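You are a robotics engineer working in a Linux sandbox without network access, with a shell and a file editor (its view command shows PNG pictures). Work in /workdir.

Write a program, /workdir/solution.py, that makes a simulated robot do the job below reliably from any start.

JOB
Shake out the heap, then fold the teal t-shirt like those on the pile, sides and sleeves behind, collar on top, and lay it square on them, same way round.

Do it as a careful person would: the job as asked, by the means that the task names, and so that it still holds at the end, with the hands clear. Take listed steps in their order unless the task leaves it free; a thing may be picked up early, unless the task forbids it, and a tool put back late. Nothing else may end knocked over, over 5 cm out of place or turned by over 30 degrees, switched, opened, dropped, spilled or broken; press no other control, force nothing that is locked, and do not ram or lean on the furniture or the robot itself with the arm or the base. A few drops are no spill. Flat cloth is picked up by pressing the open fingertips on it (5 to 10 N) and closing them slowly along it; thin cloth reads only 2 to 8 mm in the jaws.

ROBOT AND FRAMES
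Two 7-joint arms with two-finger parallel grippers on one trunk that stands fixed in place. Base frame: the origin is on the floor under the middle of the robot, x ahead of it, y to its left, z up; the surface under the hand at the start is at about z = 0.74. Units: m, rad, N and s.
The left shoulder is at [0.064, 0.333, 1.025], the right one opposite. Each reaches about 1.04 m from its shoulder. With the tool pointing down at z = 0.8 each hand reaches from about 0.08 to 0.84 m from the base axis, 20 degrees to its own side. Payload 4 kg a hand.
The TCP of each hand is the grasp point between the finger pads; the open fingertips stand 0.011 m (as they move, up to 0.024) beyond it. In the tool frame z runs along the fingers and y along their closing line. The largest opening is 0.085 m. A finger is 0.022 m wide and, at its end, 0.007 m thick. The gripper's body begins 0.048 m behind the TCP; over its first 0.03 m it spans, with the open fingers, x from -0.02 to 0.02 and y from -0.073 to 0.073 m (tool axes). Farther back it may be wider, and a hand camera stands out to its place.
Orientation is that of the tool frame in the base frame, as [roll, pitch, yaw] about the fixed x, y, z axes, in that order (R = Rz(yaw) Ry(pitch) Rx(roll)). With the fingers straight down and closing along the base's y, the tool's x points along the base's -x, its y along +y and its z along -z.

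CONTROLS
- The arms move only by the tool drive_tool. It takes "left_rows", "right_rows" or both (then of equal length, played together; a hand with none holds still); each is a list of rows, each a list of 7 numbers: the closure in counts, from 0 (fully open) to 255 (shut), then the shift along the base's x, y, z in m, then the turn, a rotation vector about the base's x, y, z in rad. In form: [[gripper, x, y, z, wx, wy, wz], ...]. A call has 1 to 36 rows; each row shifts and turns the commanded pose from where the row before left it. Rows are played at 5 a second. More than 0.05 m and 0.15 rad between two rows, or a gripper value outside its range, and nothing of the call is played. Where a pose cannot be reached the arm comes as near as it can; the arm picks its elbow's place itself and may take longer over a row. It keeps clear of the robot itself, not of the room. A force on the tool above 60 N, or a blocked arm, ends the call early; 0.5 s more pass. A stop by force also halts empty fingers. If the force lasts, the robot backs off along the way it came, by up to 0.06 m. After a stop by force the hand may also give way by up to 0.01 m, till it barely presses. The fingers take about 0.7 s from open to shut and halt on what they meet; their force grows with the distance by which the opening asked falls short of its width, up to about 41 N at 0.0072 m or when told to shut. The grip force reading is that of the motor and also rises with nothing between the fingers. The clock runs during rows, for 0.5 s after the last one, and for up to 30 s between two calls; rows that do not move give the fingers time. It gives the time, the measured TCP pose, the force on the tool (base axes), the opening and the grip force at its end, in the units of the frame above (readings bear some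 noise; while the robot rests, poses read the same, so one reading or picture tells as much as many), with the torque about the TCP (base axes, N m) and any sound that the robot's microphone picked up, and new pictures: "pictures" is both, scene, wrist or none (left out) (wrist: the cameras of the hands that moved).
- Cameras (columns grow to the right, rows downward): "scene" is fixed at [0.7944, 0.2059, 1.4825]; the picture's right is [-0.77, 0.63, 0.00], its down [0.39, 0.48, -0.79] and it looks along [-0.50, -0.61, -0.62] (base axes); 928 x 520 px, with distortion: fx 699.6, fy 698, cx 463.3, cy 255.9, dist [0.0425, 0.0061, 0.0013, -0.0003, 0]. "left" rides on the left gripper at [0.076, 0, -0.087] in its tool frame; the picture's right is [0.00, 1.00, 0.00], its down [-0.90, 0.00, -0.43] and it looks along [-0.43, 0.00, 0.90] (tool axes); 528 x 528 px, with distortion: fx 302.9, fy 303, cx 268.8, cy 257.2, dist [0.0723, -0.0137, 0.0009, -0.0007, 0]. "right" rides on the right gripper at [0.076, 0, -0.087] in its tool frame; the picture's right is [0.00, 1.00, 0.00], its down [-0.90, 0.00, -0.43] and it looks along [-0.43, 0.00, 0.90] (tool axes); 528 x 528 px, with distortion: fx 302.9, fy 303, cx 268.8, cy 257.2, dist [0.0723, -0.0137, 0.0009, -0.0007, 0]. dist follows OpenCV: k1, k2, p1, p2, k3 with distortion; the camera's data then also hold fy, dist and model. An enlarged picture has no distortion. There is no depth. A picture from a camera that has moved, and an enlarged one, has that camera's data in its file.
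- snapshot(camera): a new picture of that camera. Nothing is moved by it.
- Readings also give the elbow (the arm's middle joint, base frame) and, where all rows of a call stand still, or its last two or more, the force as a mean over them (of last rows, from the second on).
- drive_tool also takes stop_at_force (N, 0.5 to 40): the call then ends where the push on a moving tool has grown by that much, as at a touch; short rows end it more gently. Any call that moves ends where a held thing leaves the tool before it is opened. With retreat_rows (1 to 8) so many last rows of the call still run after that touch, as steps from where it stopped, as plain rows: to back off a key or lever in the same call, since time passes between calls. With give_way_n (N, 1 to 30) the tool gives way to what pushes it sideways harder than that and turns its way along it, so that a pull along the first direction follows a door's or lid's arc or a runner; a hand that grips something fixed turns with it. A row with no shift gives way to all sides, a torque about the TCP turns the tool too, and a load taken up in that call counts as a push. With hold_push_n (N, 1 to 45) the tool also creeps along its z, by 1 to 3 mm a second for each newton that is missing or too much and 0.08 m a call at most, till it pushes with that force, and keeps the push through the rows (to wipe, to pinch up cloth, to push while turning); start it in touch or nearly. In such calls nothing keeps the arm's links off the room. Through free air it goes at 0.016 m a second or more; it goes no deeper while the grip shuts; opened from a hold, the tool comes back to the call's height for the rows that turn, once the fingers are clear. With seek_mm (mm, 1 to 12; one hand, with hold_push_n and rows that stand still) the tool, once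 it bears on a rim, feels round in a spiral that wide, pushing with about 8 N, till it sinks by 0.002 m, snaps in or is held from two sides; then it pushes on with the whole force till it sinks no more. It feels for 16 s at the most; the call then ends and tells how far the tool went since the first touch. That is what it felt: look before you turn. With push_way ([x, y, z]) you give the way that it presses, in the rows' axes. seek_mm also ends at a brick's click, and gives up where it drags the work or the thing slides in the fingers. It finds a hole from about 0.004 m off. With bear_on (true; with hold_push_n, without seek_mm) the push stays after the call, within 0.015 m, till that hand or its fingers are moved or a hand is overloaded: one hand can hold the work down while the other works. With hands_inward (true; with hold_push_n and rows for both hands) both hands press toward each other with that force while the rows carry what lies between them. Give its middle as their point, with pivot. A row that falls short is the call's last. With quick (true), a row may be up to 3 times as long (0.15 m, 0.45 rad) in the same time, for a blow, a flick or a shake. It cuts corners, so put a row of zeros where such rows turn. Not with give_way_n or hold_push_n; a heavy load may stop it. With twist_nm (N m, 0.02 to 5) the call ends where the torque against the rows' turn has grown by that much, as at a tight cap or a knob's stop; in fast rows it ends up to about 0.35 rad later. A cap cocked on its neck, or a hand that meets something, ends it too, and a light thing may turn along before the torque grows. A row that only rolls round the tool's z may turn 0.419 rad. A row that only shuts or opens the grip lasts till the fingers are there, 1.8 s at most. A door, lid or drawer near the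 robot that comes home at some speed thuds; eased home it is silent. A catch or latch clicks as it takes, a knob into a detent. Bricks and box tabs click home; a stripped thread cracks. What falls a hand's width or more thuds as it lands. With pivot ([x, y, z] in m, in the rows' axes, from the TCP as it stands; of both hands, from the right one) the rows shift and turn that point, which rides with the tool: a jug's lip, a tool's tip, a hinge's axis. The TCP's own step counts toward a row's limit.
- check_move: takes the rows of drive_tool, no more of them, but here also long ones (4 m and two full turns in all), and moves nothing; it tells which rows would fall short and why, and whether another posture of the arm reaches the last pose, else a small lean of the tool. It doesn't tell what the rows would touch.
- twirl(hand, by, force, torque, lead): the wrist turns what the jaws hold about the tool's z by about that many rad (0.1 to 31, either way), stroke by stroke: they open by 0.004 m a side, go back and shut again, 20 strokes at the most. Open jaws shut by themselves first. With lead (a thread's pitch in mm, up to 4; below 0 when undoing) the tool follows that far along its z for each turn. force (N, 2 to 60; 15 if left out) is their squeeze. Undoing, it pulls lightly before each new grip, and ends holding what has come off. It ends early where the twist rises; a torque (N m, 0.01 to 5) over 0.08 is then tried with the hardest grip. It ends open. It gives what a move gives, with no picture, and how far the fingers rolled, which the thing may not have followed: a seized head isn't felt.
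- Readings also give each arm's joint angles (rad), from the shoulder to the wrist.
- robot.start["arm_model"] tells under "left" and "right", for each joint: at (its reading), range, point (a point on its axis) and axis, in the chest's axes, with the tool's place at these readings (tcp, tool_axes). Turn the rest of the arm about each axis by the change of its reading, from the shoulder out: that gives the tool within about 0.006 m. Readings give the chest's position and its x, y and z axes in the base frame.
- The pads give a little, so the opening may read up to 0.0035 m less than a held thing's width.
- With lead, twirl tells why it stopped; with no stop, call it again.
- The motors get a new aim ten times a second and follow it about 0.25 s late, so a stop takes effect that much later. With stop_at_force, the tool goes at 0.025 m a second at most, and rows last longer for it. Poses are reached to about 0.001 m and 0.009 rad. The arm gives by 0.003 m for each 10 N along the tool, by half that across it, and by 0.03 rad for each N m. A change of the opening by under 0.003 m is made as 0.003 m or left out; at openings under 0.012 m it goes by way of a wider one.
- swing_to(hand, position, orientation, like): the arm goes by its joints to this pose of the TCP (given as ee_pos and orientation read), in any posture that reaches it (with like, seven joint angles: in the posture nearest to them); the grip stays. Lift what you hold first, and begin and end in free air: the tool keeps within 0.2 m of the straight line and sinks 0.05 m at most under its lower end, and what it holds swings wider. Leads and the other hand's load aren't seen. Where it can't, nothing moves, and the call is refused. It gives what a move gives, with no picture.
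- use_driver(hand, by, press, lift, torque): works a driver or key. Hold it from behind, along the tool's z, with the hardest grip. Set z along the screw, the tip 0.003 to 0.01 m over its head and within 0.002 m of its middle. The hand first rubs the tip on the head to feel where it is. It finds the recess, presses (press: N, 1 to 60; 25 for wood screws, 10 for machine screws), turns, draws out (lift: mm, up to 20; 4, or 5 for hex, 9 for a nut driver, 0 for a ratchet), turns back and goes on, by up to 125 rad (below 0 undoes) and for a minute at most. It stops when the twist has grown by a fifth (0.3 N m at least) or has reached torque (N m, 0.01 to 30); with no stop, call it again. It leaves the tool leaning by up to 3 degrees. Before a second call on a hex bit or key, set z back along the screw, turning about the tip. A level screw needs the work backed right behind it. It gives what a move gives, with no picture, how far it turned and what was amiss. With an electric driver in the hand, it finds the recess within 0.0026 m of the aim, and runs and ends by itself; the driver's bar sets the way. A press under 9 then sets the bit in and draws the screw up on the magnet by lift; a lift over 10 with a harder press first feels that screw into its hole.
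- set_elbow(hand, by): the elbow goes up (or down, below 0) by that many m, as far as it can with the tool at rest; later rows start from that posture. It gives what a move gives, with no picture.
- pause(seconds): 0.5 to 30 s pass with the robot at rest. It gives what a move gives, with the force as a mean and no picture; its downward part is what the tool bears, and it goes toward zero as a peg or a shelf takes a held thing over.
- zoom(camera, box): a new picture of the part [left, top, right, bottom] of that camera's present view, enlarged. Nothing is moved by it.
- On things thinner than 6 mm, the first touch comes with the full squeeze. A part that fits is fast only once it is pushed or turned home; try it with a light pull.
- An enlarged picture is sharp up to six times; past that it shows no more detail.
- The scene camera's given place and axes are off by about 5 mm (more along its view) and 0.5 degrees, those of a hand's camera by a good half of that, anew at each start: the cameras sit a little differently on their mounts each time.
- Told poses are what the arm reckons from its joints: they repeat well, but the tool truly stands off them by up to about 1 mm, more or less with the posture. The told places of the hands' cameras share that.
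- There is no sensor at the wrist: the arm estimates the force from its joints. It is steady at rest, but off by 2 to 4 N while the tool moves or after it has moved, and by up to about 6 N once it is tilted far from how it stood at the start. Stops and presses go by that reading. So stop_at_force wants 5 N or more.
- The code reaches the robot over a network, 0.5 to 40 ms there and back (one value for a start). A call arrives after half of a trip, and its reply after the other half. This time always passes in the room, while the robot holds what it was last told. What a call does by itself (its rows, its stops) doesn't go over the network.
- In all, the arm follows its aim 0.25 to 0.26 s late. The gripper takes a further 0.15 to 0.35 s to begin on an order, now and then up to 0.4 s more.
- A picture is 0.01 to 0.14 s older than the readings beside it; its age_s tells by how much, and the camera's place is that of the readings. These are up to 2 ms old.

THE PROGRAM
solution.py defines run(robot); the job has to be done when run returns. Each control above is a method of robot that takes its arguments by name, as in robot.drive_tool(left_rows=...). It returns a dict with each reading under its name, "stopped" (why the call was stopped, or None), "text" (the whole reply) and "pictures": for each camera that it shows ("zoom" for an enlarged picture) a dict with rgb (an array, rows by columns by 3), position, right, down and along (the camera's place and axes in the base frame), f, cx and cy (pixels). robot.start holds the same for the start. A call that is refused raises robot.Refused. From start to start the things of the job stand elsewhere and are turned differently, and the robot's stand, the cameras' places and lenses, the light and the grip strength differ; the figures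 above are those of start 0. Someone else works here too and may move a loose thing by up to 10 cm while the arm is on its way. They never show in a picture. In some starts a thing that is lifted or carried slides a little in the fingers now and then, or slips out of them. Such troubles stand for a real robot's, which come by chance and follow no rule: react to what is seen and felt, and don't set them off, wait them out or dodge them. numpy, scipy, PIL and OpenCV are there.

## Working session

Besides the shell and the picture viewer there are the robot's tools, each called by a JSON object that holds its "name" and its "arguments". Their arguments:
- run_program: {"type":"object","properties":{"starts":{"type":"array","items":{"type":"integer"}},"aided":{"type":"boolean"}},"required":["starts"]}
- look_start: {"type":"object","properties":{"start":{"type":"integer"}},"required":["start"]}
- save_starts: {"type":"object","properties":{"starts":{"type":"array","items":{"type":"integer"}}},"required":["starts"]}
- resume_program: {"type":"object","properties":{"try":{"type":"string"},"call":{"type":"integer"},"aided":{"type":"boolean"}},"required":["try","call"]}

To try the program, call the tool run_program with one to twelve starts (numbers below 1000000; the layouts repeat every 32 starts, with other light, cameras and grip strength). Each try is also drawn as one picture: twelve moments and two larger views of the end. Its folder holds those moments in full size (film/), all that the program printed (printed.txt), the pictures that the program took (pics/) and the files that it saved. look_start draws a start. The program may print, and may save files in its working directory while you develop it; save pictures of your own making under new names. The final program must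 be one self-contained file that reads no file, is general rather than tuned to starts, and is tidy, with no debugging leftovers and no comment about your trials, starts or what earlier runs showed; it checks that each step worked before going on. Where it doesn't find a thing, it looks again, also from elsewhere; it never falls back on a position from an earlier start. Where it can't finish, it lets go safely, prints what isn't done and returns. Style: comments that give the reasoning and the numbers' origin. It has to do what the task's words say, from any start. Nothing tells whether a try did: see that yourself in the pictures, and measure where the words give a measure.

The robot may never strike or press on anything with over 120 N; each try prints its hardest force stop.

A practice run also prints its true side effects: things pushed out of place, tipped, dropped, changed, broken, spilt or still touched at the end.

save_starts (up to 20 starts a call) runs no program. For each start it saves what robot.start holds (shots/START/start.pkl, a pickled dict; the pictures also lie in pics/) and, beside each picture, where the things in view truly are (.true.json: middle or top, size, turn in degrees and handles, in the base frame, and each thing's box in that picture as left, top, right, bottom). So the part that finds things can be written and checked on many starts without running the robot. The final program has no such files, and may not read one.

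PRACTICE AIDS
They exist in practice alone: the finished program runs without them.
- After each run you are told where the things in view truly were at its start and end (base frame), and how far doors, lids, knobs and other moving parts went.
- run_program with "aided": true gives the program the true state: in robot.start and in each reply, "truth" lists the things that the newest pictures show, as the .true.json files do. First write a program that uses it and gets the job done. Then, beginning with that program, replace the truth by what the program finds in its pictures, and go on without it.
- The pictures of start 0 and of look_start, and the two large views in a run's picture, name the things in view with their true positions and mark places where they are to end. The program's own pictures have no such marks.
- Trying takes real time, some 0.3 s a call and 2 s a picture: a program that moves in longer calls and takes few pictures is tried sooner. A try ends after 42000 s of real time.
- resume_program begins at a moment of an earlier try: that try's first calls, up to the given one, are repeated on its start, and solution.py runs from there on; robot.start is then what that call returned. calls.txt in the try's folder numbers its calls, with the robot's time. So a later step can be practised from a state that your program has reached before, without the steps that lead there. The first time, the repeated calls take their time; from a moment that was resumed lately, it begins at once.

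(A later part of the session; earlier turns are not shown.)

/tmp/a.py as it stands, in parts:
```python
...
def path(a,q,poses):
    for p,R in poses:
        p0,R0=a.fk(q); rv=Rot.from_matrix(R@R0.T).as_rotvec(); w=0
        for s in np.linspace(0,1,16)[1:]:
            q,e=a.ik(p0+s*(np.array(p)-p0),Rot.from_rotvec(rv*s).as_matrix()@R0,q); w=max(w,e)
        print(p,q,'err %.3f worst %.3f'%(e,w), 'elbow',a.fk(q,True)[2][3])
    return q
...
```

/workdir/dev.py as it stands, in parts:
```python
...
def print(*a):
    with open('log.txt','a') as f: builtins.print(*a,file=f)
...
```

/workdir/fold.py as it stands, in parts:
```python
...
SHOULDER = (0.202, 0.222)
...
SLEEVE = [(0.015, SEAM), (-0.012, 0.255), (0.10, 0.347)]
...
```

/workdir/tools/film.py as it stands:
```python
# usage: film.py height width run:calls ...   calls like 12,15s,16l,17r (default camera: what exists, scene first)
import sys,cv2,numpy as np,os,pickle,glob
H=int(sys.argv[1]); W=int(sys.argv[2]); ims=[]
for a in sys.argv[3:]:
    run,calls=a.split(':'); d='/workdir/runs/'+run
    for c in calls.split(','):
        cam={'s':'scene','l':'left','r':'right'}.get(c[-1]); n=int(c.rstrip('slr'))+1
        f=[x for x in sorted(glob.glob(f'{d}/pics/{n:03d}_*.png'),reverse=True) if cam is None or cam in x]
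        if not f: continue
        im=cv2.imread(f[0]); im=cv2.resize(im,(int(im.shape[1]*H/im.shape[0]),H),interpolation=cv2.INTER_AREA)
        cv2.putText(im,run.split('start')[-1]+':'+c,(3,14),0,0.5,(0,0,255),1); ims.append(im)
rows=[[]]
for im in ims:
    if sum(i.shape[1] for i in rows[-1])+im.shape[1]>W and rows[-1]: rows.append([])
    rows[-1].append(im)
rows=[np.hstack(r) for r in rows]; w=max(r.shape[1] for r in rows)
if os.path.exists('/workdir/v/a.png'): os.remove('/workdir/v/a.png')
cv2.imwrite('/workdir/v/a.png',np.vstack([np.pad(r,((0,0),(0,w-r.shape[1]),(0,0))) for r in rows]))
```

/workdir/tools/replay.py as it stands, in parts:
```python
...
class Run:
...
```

View /workdir/v/a.png

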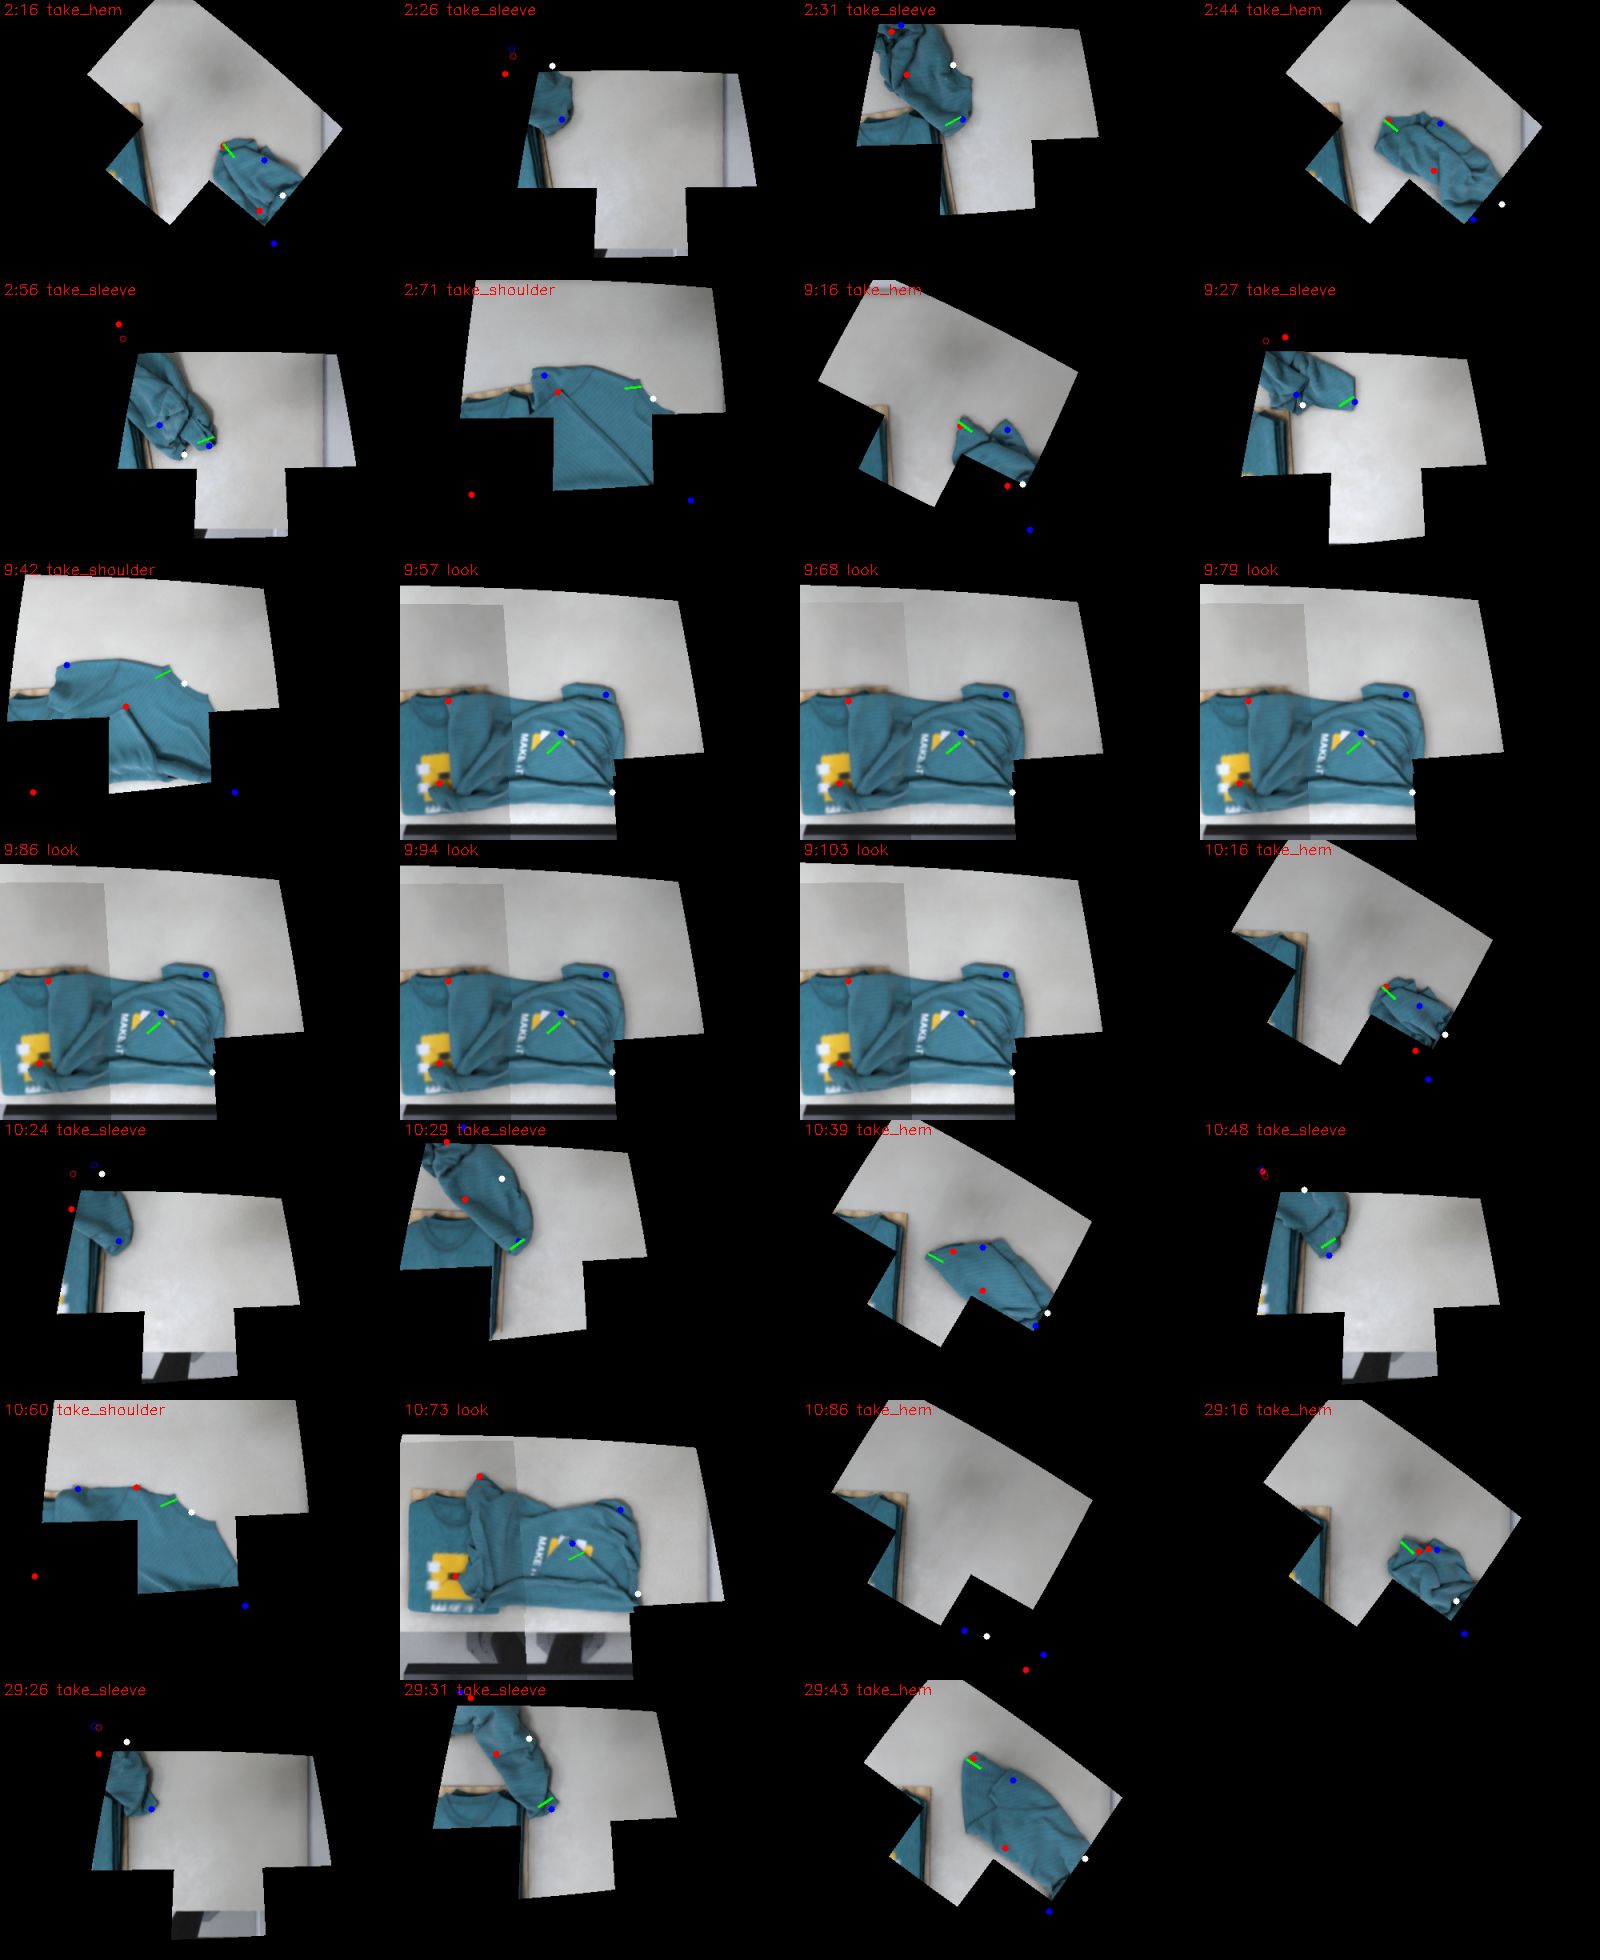

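```bash
cd /workdir/tools; cat > /tmp/q.py <<'E'
import sys; sys.path.insert(0,'/workdir/tools')
from replay import *
for s in (1,2,5,9,10,16,19,23,27,29,31):
    R=Run(f'011_start{s}')
    for n,x in enumerate(R.L,1):
        r=x[2]
        if not r: continue
        T=[t for t in r.get('truth',[]) if t['name']=='teal t-shirt']
        if x[3].startswith('move<shake<hang') or (x[3].startswith('move<hang') and R.L[n][3].startswith('move<shake')):
            h='left' if 'left_rows' in x[1] and 'sleeve' in x[3] else 'right'
            z=r[h+'_ee_pos'][2]
            if T and 'own_corners' in T[0]:
                t=T[0]; print(s,n,x[3][5:10],h[0],'w%.1f'%(r[h+'_width']*1000),'H',np.round(z-np.array(t['own_corners'])[:2,2],2),'S',np.round(z-np.array(t['own_corners'])[2:,2],2),'neck %.2f'%(z-t['neck'][2]),'centre %.2f'%(z-t['centre'][2]))
E
python /tmp/q.py; cd ..; python tools/film.py 300 1800 011_start5:8,9,10,11,12,13,14 011_start19:8,9,10,12,13,14 011_start31:9,10,12,13,14
```

```text
1 11 hang< r w7.6 H [0.43 0.37] S [0.29 0.15] neck 0.06 centre 0.15
1 12 shake r w7.6 H [0.43 0.4 ] S [0.32 0.16] neck 0.07 centre 0.17
1 22 hang< l w3.6 H [0.19 0.17] S [0.57 0.62] neck 0.60 centre 0.41
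1 23 shake l w3.6 H [0.2  0.18] S [0.58 0.63] neck 0.61 centre 0.42
1 59 hang< r w6.0 H [0.34 0.26] S [0.36 0.26] neck 0.16 centre 0.18
1 60 shake r w6.0 H [0.35 0.27] S [0.36 0.28] neck 0.17 centre 0.19
1 70 hang< l w4.0 H [-0.01  0.16] S [0.68 0.53] neck 0.63 centre 0.40
1 71 shake l w4.0 H [-0.01  0.18] S [0.7  0.53] neck 0.63 centre 0.40
2 11 hang< r w8.7 H [0.42 0.52] S [0.4  0.18] neck 0.06 centre 0.21
2 12 shake r w8.7 H [0.43 0.54] S [0.4  0.18] neck 0.07 centre 0.21
2 23 hang< l w4.9 H [0.43 0.02] S [0.27 0.64] neck 0.45 centre 0.30
2 24 shake l w4.9 H [0.44 0.02] S [0.29 0.66] neck 0.46 centre 0.31
2 39 hang< r w6.1 H [0.47 0.65] S [0.47 0.09] neck 0.15 centre 0.27
2 40 shake r w6.1 H [0.47 0.65] S [0.48 0.09] neck 0.14 centre 0.28
2 52 hang< l w3.0 H [0.39 0.01] S [0.54 0.74] neck 0.71 centre 0.44
2 53 shake l w3.0 H [0.41 0.01] S [0.56 0.75] neck 0.72 centre 0.45
5 11 hang< r w7.1 H [0.43 0.53] S [0.39 0.17] neck 0.07 centre 0.20
5 12 shake r w7.1 H [0.44 0.55] S [0.39 0.17] neck 0.07 centre 0.21
5 21 hang< l w2.4 H [0.43 0.  ] S [0.51 0.76] neck 0.68 centre 0.43
5 22 shake l w2.4 H [0.43 0.  ] S [0.54 0.76] neck 0.68 centre 0.43
9 11 hang< r w6.9 H [0.43 0.54] S [0.38 0.17] neck 0.05 centre 0.20
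9 12 shake r w6.9 H [0.44 0.55] S [0.39 0.17] neck 0.06 centre 0.21
9 23 hang< l w6.4 H [0.41 0.02] S [0.47 0.73] neck 0.64 centre 0.40
9 24 shake l w6.4 H [0.42 0.02] S [0.49 0.73] neck 0.64 centre 0.40
10 11 hang< r w9.1 H [0.42 0.52] S [0.4  0.18] neck 0.06 centre 0.20
10 12 shake r w9.1 H [0.43 0.53] S [0.4  0.19] neck 0.06 centre 0.21
10 21 hang< l w7.2 H [ 0.42 -0.  ] S [0.24 0.62] neck 0.42 centre 0.28
10 22 shake l w7.2 H [ 0.43 -0.  ] S [0.24 0.64] neck 0.42 centre 0.28
10 34 hang< r w6.7 H [0.44 0.63] S [ 0.5 -0. ] neck 0.19 centre 0.26
10 35 shake r w6.7 H [0.43 0.63] S [ 0.51 -0.  ] neck 0.19 centre 0.27
10 44 hang< l w6.4 H [0.44 0.05] S [0.32 0.64] neck 0.49 centre 0.31
10 45 shake l w6.4 H [0.44 0.06] S [0.32 0.66] neck 0.49 centre 0.31
10 81 hang< r w5.6 H [0.42 0.49] S [-0.03  0.26] neck 0.24 centre 0.18
10 82 shake r w5.6 H [0.42 0.5 ] S [-0.03  0.27] neck 0.24 centre 0.18
16 11 hang< r w7.7 H [0.43 0.53] S [0.39 0.19] neck 0.06 centre 0.21
16 12 shake r w7.7 H [0.44 0.54] S [0.4  0.19] neck 0.06 centre 0.21
16 22 hang< l w4.8 H [0.43 0.  ] S [0.51 0.75] neck 0.66 centre 0.42
16 23 shake l w4.8 H [0.43 0.  ] S [0.52 0.75] neck 0.66 centre 0.42
16 80 hang< r w2.9 H [0.77 0.54] S [0.04 0.64] neck 0.31 centre 0.40
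16 81 shake r w2.9 H [0.76 0.55] S [0.05 0.64] neck 0.31 centre 0.40
16 91 hang< l w4.1 H [-0.01  0.41] S [0.72 0.51] neck 0.64 centre 0.40
16 92 shake l w4.1 H [-0.01  0.42] S [0.73 0.51] neck 0.65 centre 0.40
19 11 hang< r w7.2 H [0.44 0.55] S [0.39 0.17] neck 0.07 centre 0.21
19 12 shake r w7.2 H [0.44 0.56] S [0.39 0.17] neck 0.08 centre 0.22
19 23 hang< l w7.2 H [ 0.38 -0.  ] S [-0.    0.69] neck 0.37 centre 0.30
19 24 shake l w7.2 H [ 0.39 -0.  ] S [0.   0.71] neck 0.38 centre 0.31
23 11 hang< r w7.8 H [0.43 0.55] S [0.39 0.16] neck 0.07 centre 0.21
23 12 shake r w7.8 H [0.44 0.56] S [0.39 0.17] neck 0.07 centre 0.22
23 22 hang< l w8.1 H [0.4  0.01] S [-0.01  0.7 ] neck 0.35 centre 0.30
23 23 shake l w8.1 H [0.41 0.01] S [-0.01  0.7 ] neck 0.35 centre 0.31
27 11 hang< r w7.1 H [0.44 0.55] S [0.39 0.17] neck 0.07 centre 0.21
27 12 shake r w6.7 H [0.45 0.56] S [0.39 0.18] neck 0.07 centre 0.22
27 23 hang< l w7.1 H [0.41 0.03] S [0.   0.69] neck 0.37 centre 0.29
27 24 shake l w7.1 H [0.42 0.02] S [0.   0.69] neck 0.37 centre 0.30
27 65 hang< r w3.2 H [0.37 0.37] S [0.38 0.3 ] neck 0.25 centre 0.19
27 66 shake r w3.2 H [0.37 0.41] S [0.39 0.31] neck 0.25 centre 0.20
27 76 hang< l w4.0 H [0.74 0.51] S [0.03 0.69] neck 0.36 centre 0.40
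27 77 shake l w4.0 H [0.75 0.51] S [0.03 0.69] neck 0.37 centre 0.40
29 11 hang< r w6.7 H [0.44 0.55] S [0.38 0.17] neck 0.05 centre 0.21
29 12 shake r w6.7 H [0.45 0.57] S [0.39 0.17] neck 0.06 centre 0.22
29 23 hang< l w4.5 H [0.44 0.12] S [0.09 0.67] neck 0.40 centre 0.28
29 24 shake l w4.5 H [0.45 0.12] S [0.09 0.67] neck 0.40 centre 0.29
29 38 hang< r w5.1 H [0.48 0.7 ] S [0.53 0.02] neck 0.17 centre 0.31
29 39 shake r w5.1 H [0.48 0.71] S [0.54 0.02] neck 0.17 centre 0.32
31 11 hang< r w6.7 H [0.43 0.54] S [0.4  0.17] neck 0.06 centre 0.21
31 12 shake r w6.7 H [0.44 0.55] S [0.4  0.17] neck 0.06 centre 0.21
31 21 hang< l w8.1 H [0.44 0.02] S [0.33 0.68] neck 0.49 centre 0.32
31 22 shake l w8.1 H [0.44 0.02] S [0.33 0.69] neck 0.49 centre 0.33
```

View /workdir/v/a.png

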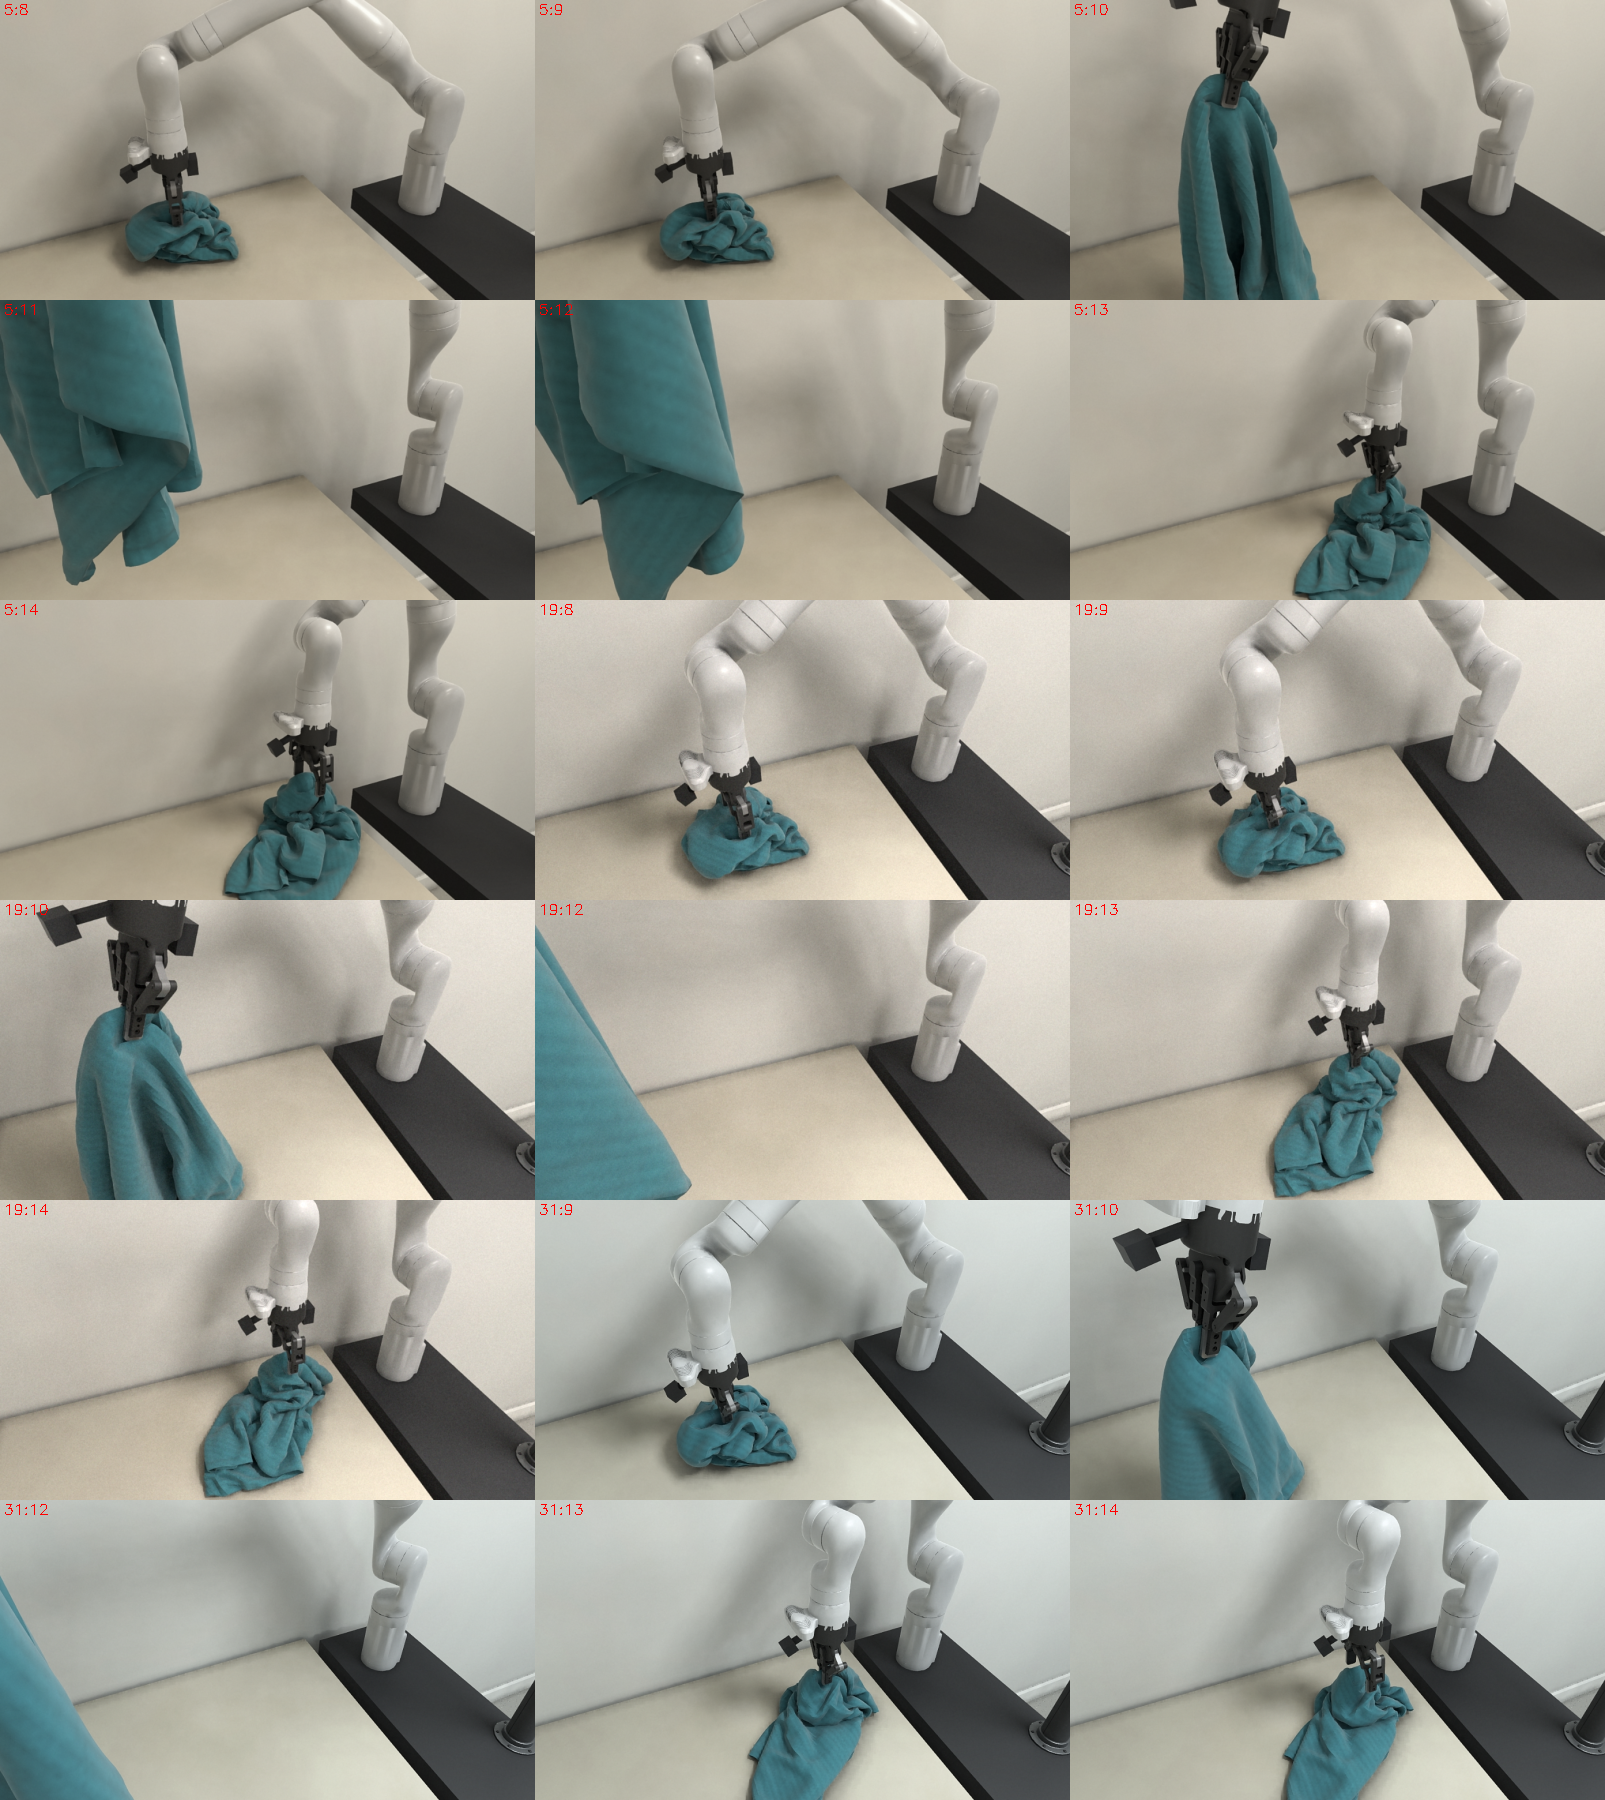

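```bash
cd /workdir
ls sim; wc -l sim/cloth.py sim/fake.py sim/tryit.py sim/render.py; cat sim/cloth.py
```

```text
cloth.py
fake.py
heap.py
heap1_0.npy
heap1_1.npy
heap1_2.npy
heap1_3.npy
heap1_4.npy
heap1_5.npy
heap2_0.npy
heap2_1.npy
jit.py
render.py
t0.py
t1.py
t2.py
t3.py
t4.py
t5.py
t6.py
t7.py
t8.py
t9.py
tryit.py
world.py
  144 sim/cloth.py
  138 sim/fake.py
   36 sim/tryit.py
   71 sim/render.py
  389 total
import numpy as np, cv2
from scipy.spatial import Delaunay
from jit import *
# half outline (u right, v up from hem); flag: the edge that starts here is a seam
HALF=[((0,0),0),((.23,0),1),((.23,.385),1),((.255,.358),0),((.347,.47),1),((.222,.572),1),((.085,.605),1),((.072,.622),0),((.04,.61),0),((0,.606),0)]
def outline():
    P=[p for p,_ in HALF]; S=[s for _,s in HALF]
    return np.array(P+[(-x,y) for x,y in P[-2:0:-1]]),S[:-1]+S[-2::-1]
def mesh(h,layers):
    P,S=outline(); Bp=[];seam=[]
    for i in range(len(P)):
        a,b=P[i],P[(i+1)%len(P)]; n=max(1,round(np.linalg.norm(b-a)/h))
        for k in range(n): Bp.append(a+(b-a)*k/n); seam.append(S[i] or (k==0 and S[i-1]))
    c=(P*1000).astype(np.float32); rng=np.random.default_rng(0)
    G=np.array([(x+h/2*(j%2),y) for j,y in enumerate(np.arange(0,.65,h*.866)) for x in np.arange(-.4,.4,h)])+rng.normal(0,h*.03,2)
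    G=np.array([g for g in G if cv2.pointPolygonTest(c,tuple(g*1000),True)>h*550])
    U=np.vstack([Bp,G]); T=Delaunay(U).simplices
    T=np.array([t for t in T if cv2.pointPolygonTest(c,tuple(U[t].mean(0)*1000),True)>0.3]); nb=len(Bp)
    for _ in range(5):
        A=np.zeros_like(U);C=np.zeros(len(U))
        for a,b in((0,1),(1,2),(2,0),(1,0),(2,1),(0,2)): np.add.at(A,T[:,a],U[T[:,b]]); np.add.at(C,T[:,a],1)
        U[nb:]=(A/C[:,None])[nb:]
    side=np.zeros(len(U)); tl=np.ones(len(T))
    if layers==2:
        sh=np.zeros(len(U),bool); sh[:nb]=seam; m=np.arange(len(U)); m[~sh]=len(U)+np.arange((~sh).sum())
        side=np.r_[np.where(sh,0,1),-np.ones((~sh).sum())]; U=np.vstack([U,U[~sh]]); tl=np.r_[tl,-tl]; T=np.vstack([T,m[T]])
    return U,T.astype(np.int32),side,tl
@jit
def build(X:V,U:V,T:I,n:int,nt:int,head:I,nxt:I,Pv:I,Pt:I,Ps:D,r:float,near:float,cell:float,cap:int):
    for i in range(32768): head[i]=-1
    for i in range(n):
        p=X[i]/cell; k=(int(p.x)&31)+((int(p.y)&31)<<5)+((int(p.z)&31)<<10); nxt[i]=head[k]; head[k]=i
    m=0
    for t in range(nt):
        ia=T[3*t]; ib=T[3*t+1]; ic=T[3*t+2]; a=X[ia]; b=X[ib]; c=X[ic]
        lo=(min(a,b,c)-r)/cell; hi=(max(a,b,c)+r)/cell; mid=(a+b+c)/3; um=(U[ia]+U[ib]+U[ic])/3
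        R=sqrt(max(sq(a-mid),sq(b-mid),sq(c-mid)))+r; R=R*R; N=cross(b-a,c-a); N=N/(norm(N)+1e-12)
        ea=cross(N,b-a); ea=ea/(norm(ea)+1e-12); eb=cross(N,c-b); eb=eb/(norm(eb)+1e-12); ec=cross(N,a-c); ec=ec/(norm(ec)+1e-12)
        for z in range(int(lo.z),int(hi.z)+1):
            for y in range(int(lo.y),int(hi.y)+1):
                for x in range(int(lo.x),int(hi.x)+1):
                    i=head[(x&31)+((y&31)<<5)+((z&31)<<10)]
                    while i>=0:
                        p=X[i]
                        if sq(p-mid)<R and sq(U[i]-um)>near*near and i!=ia and i!=ib and i!=ic:
                            d=dot(p-a,N)
                            if abs(d)<r and min(dot(p-a,ea),dot(p-b,eb),dot(p-c,ec))>-0.55*r and m<cap:
                                Pv[m]=i; Pt[m]=t; Ps[m]=1.0
                                if d<0: Ps[m]=-1.0
                                m+=1
                        i=nxt[i]
    return m
@jit
def near_boxes(X:V,n:int,Bx:V,nb:int,L:I,r:float):
    m=0
    for b in range(nb):
        c=Bx[8*b]; u=Bx[8*b+1]; v=Bx[8*b+2]; w=Bx[8*b+3]; h=Bx[8*b+4]; R=norm(h)+r+Bx[8*b+6].x
        for i in range(n):
            p=X[i]-c
            if sq(p)<R*R:
                q=max(abs(vec(dot(p,u),dot(p,v),dot(p,w)))-h,0.0)
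                if norm(q)<r+Bx[8*b+6].x: L[2*m]=i; L[2*m+1]=b; m+=1
    return m
@jit
def sub(X:V,O:V,Ve:V,Ac:V,X0:V,W:D,n:int,E:I,L:D,ne:int,Q:I,K:V,nq:int,T:I,Pv:I,Pt:I,Ps:D,m:int,Bx:V,nb:int,BL:I,mb:int,
        dt:float,drag:float,soft:float,th:float,mu:float,mus:float,lo:float,hi:float,bd:float,count:int,lim:float,M:D):
    for it in range(count):
        if it%2==0:
            for i in range(n): Ac[i]=vec(0,0,0); O[i]=X[i]+bd*Ve[i]
            for q in range(nq):
                a=Q[4*q]; b=Q[4*q+1]; c=Q[4*q+2]; d=Q[4*q+3]; k=K[q]; k0=k.x; k1=k.y; k2=k.z; k3=k.w
                f=k0*O[a]+k1*O[b]+k2*O[c]+k3*O[d]
                Ac[a]-=k0*f; Ac[b]-=k1*f; Ac[c]-=k2*f; Ac[d]-=k3*f
        g=vec(0,0,-9.81*dt); dd=1-drag*dt
        for i in range(n):
            O[i]=X[i]
            if W[i]>0: X[i]+=dt*(Ve[i]*dd+g+Ac[i]*(dt*W[i]))
            else: X[i]+=dt*Ve[i]
        for e in range(ne):
            a=E[2*e]; b=E[2*e+1]; p=X[a]-X[b]; s=1-L[e]/(norm(p)+1e-9); wa=W[a]; wb=W[b]
            p=p*(max(s,max(s,-1.0)*soft)/(wa+wb+1e-9)); X[a]-=wa*p; X[b]+=wb*p
        for j in range(m):
            i=Pv[j]; t=3*Pt[j]; a=T[t]; b=T[t+1]; c=T[t+2]; A=X[a]; u=X[b]-A; v=X[c]-A; p=X[i]-A
            N=cross(u,v); n2=sq(N)+1e-18; N1=N*(Ps[j]/sqrt(n2)); s=dot(p,N1)
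            if s>th: continue
            pn=cross(N,p)/n2; wb=dot(pn,v)*-1; wc=dot(pn,u); wb=wb*-1; wc=wc*-1; wa=1-wb-wc; mn=min(wa,wb,wc)
            if mn<-0.12:
                if s<0: Ps[j]=-Ps[j]
                continue
            wa=max(wa,0); wb=max(wb,0); wc=max(wc,0); f=1/(wa+wb+wc); wa*=f; wb*=f; wc*=f
            den=W[i]+wa*wa*W[a]+wb*wb*W[b]+wc*wc*W[c]
            if den<0.05: continue
            s=min(th-s,0.0003); rel=X[i]-O[i]-wa*(A-O[a])-wb*(X[b]-O[b])-wc*(X[c]-O[c]); vn=dot(rel,N1)
            s=min(s,max(0.00004-vn,0.0)); rel-=N1*vn
            f=(N1*s-rel*min(1.0,mus*s/(norm(rel)+1e-12)))/den
            X[i]+=f*W[i]; X[a]-=f*(wa*W[a]); X[b]-=f*(wb*W[b]); X[c]-=f*(wc*W[c])
        for b in range(nb): Bx[8*b]+=Bx[8*b+5]*dt
        for j in range(mb):
            i=BL[2*j]; b=8*BL[2*j+1]
            if W[i]==0: continue
            p=X[i]-Bx[b]; u=Bx[b+1]; v=Bx[b+2]; w=Bx[b+3]; h=Bx[b+4]; l=vec(dot(p,u),dot(p,v),dot(p,w))
            o=l-max(min(l,h),-h); s=norm(o); R=Bx[b+6].x
            if s<R:
                if s<1e-9: N1=p/(norm(p)+1e-9)
                else: N1=(o.x*u+o.y*v+o.z*w)/s
                rel=X[i]-O[i]-Bx[b+5]*dt; vn=dot(rel,N1); s=min(R-s,max(0.00006-vn,0.0)); rel-=N1*vn
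                X[i]+=N1*s-rel*min(1.0,Bx[b+6].y*s/(norm(rel)+1e-12))
        far=0.0; vm=0.0
        for i in range(n):
            p=X[i]; p2=max(min(p,hi),lo); o=p2-p; s=sq(o)
            if s>0 and W[i]>0:
                rel=p2-O[i]; rel-=o*(dot(rel,o)/s); p=p2-rel*min(1.0,mu*sqrt(s)/(norm(rel)+1e-12)); X[i]=p
            Ve[i]=(p-O[i])/dt; far=max(far,sq(p-X0[i])); vm+=sq(Ve[i])
        M[0]=sqrt(vm/n)
        if far>lim*lim: return -(it+1)
    return count
def v4(a): return np.ascontiguousarray(np.pad(np.asarray(a,float),((0,0),(0,4-np.shape(a)[1]))))
class Cloth:
    def __init__(s,h=0.0115,layers=1,c=0.02,mu=0.6,mus=0.45,drag=2.5,soft=0.03,dt=0.0004):
        s.h,s.layers,s.mu,s.mus,s.drag,s.soft,s.dt=h,layers,mu,mus,drag,soft,dt
        U,T,side,s.tl=mesh(h,layers); s.U,s.T,s.n,s.side=U,np.ascontiguousarray(T),len(U),side; s.th=0.003 if layers==1 else 0.002
        s.U4=v4(np.c_[U,side*h]); ed={}
        for k,t in enumerate(T):
            for i in range(3): ed.setdefault(tuple(sorted((t[i],t[(i+1)%3]))),[]).append((t[(i+2)%3],s.tl[k]))
        E=np.array(list(ed)); used=[set() for _ in U]; col=[]
        for a,b in E: k=min(set(range(20))-used[a]-used[b]); used[a].add(k); used[b].add(k); col.append(k)
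        s.E=np.ascontiguousarray(E[np.argsort(col,kind='stable')],np.int32); s.L=np.linalg.norm(U[s.E[:,0]]-U[s.E[:,1]],axis=1)
        Q=np.array([(*e,o[0][0],o[1][0]) for e,o in ed.items() if len(o)==2 and o[0][1]==o[1][1]]); Q=Q[np.random.default_rng(0).permutation(len(Q))]
        cr=lambda a,b:abs(a[:,0]*b[:,1]-a[:,1]*b[:,0]); cot=lambda a,b:(a*b).sum(1)/cr(a,b); x0,x1,x2,x3=(U[Q[:,i]] for i in range(4))
        c01,c02,c03,c04=cot(x1-x0,x2-x0),cot(x1-x0,x3-x0),cot(x0-x1,x2-x1),cot(x0-x1,x3-x1); A=(cr(x1-x0,x2-x0)+cr(x1-x0,x3-x0))/2
        s.K=np.ascontiguousarray(np.stack([c03+c04,c01+c02,-c01-c03,-c02-c04],1)*np.sqrt(9.81*c**3/(.866*h*h)/np.maximum(A,.6*h*h))[:,None]); s.Q=np.ascontiguousarray(Q,np.int32)
        s.X=v4(np.c_[U,0.745+side*s.th/2]); s.O=s.X.copy(); s.X0=s.X.copy(); s.Ve=0*s.X; s.Ac=0*s.X; s.W=np.ones(s.n); s.M=np.zeros(1)
        s.head=np.zeros(32768,np.int32); s.nxt=np.zeros(s.n,np.int32); s.cap=120000
        s.Pv=np.zeros(s.cap,np.int32); s.Pt=s.Pv.copy(); s.Ps=np.zeros(s.cap); s.BL=np.zeros(40*s.n,np.int32); s.m=-1; s.age=0
        s.lo=[-9,-9,0.7415]; s.hi=[9,9,9]
    def idx(s,u,v): return int(np.argmin(np.linalg.norm(s.U-[u,v],axis=1)))
    def step(s,t,Bx):
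        k=round(t/s.dt); mb=near_boxes(s.X,s.n,Bx,len(Bx),s.BL,0.02)
        while k>0:
            if s.m<0: s.m=build(s.X,s.U4,s.T,s.n,len(s.T),s.head,s.nxt,s.Pv,s.Pt,s.Ps,s.th+0.004,1.25*s.h,0.016,s.cap); s.X0[:]=s.X
            r=sub(s.X,s.O,s.Ve,s.Ac,s.X0,s.W,s.n,s.E,s.L,len(s.L),s.Q,s.K,len(s.Q),s.T,s.Pv,s.Pt,s.Ps,s.m,Bx,len(Bx),s.BL,mb,s.dt,s.drag,s.soft,s.th,s.mu,s.mus,s.lo,s.hi,0.004,k,0.003,s.M)
            if r<0: s.m=-1
            k-=abs(r)
def box(c,R,half,r,mu=0.5,vel=(0,0,0)): return v4([c,R[:,0],R[:,1],R[:,2],half,vel,[r,mu,0],[0,0,0]])
```

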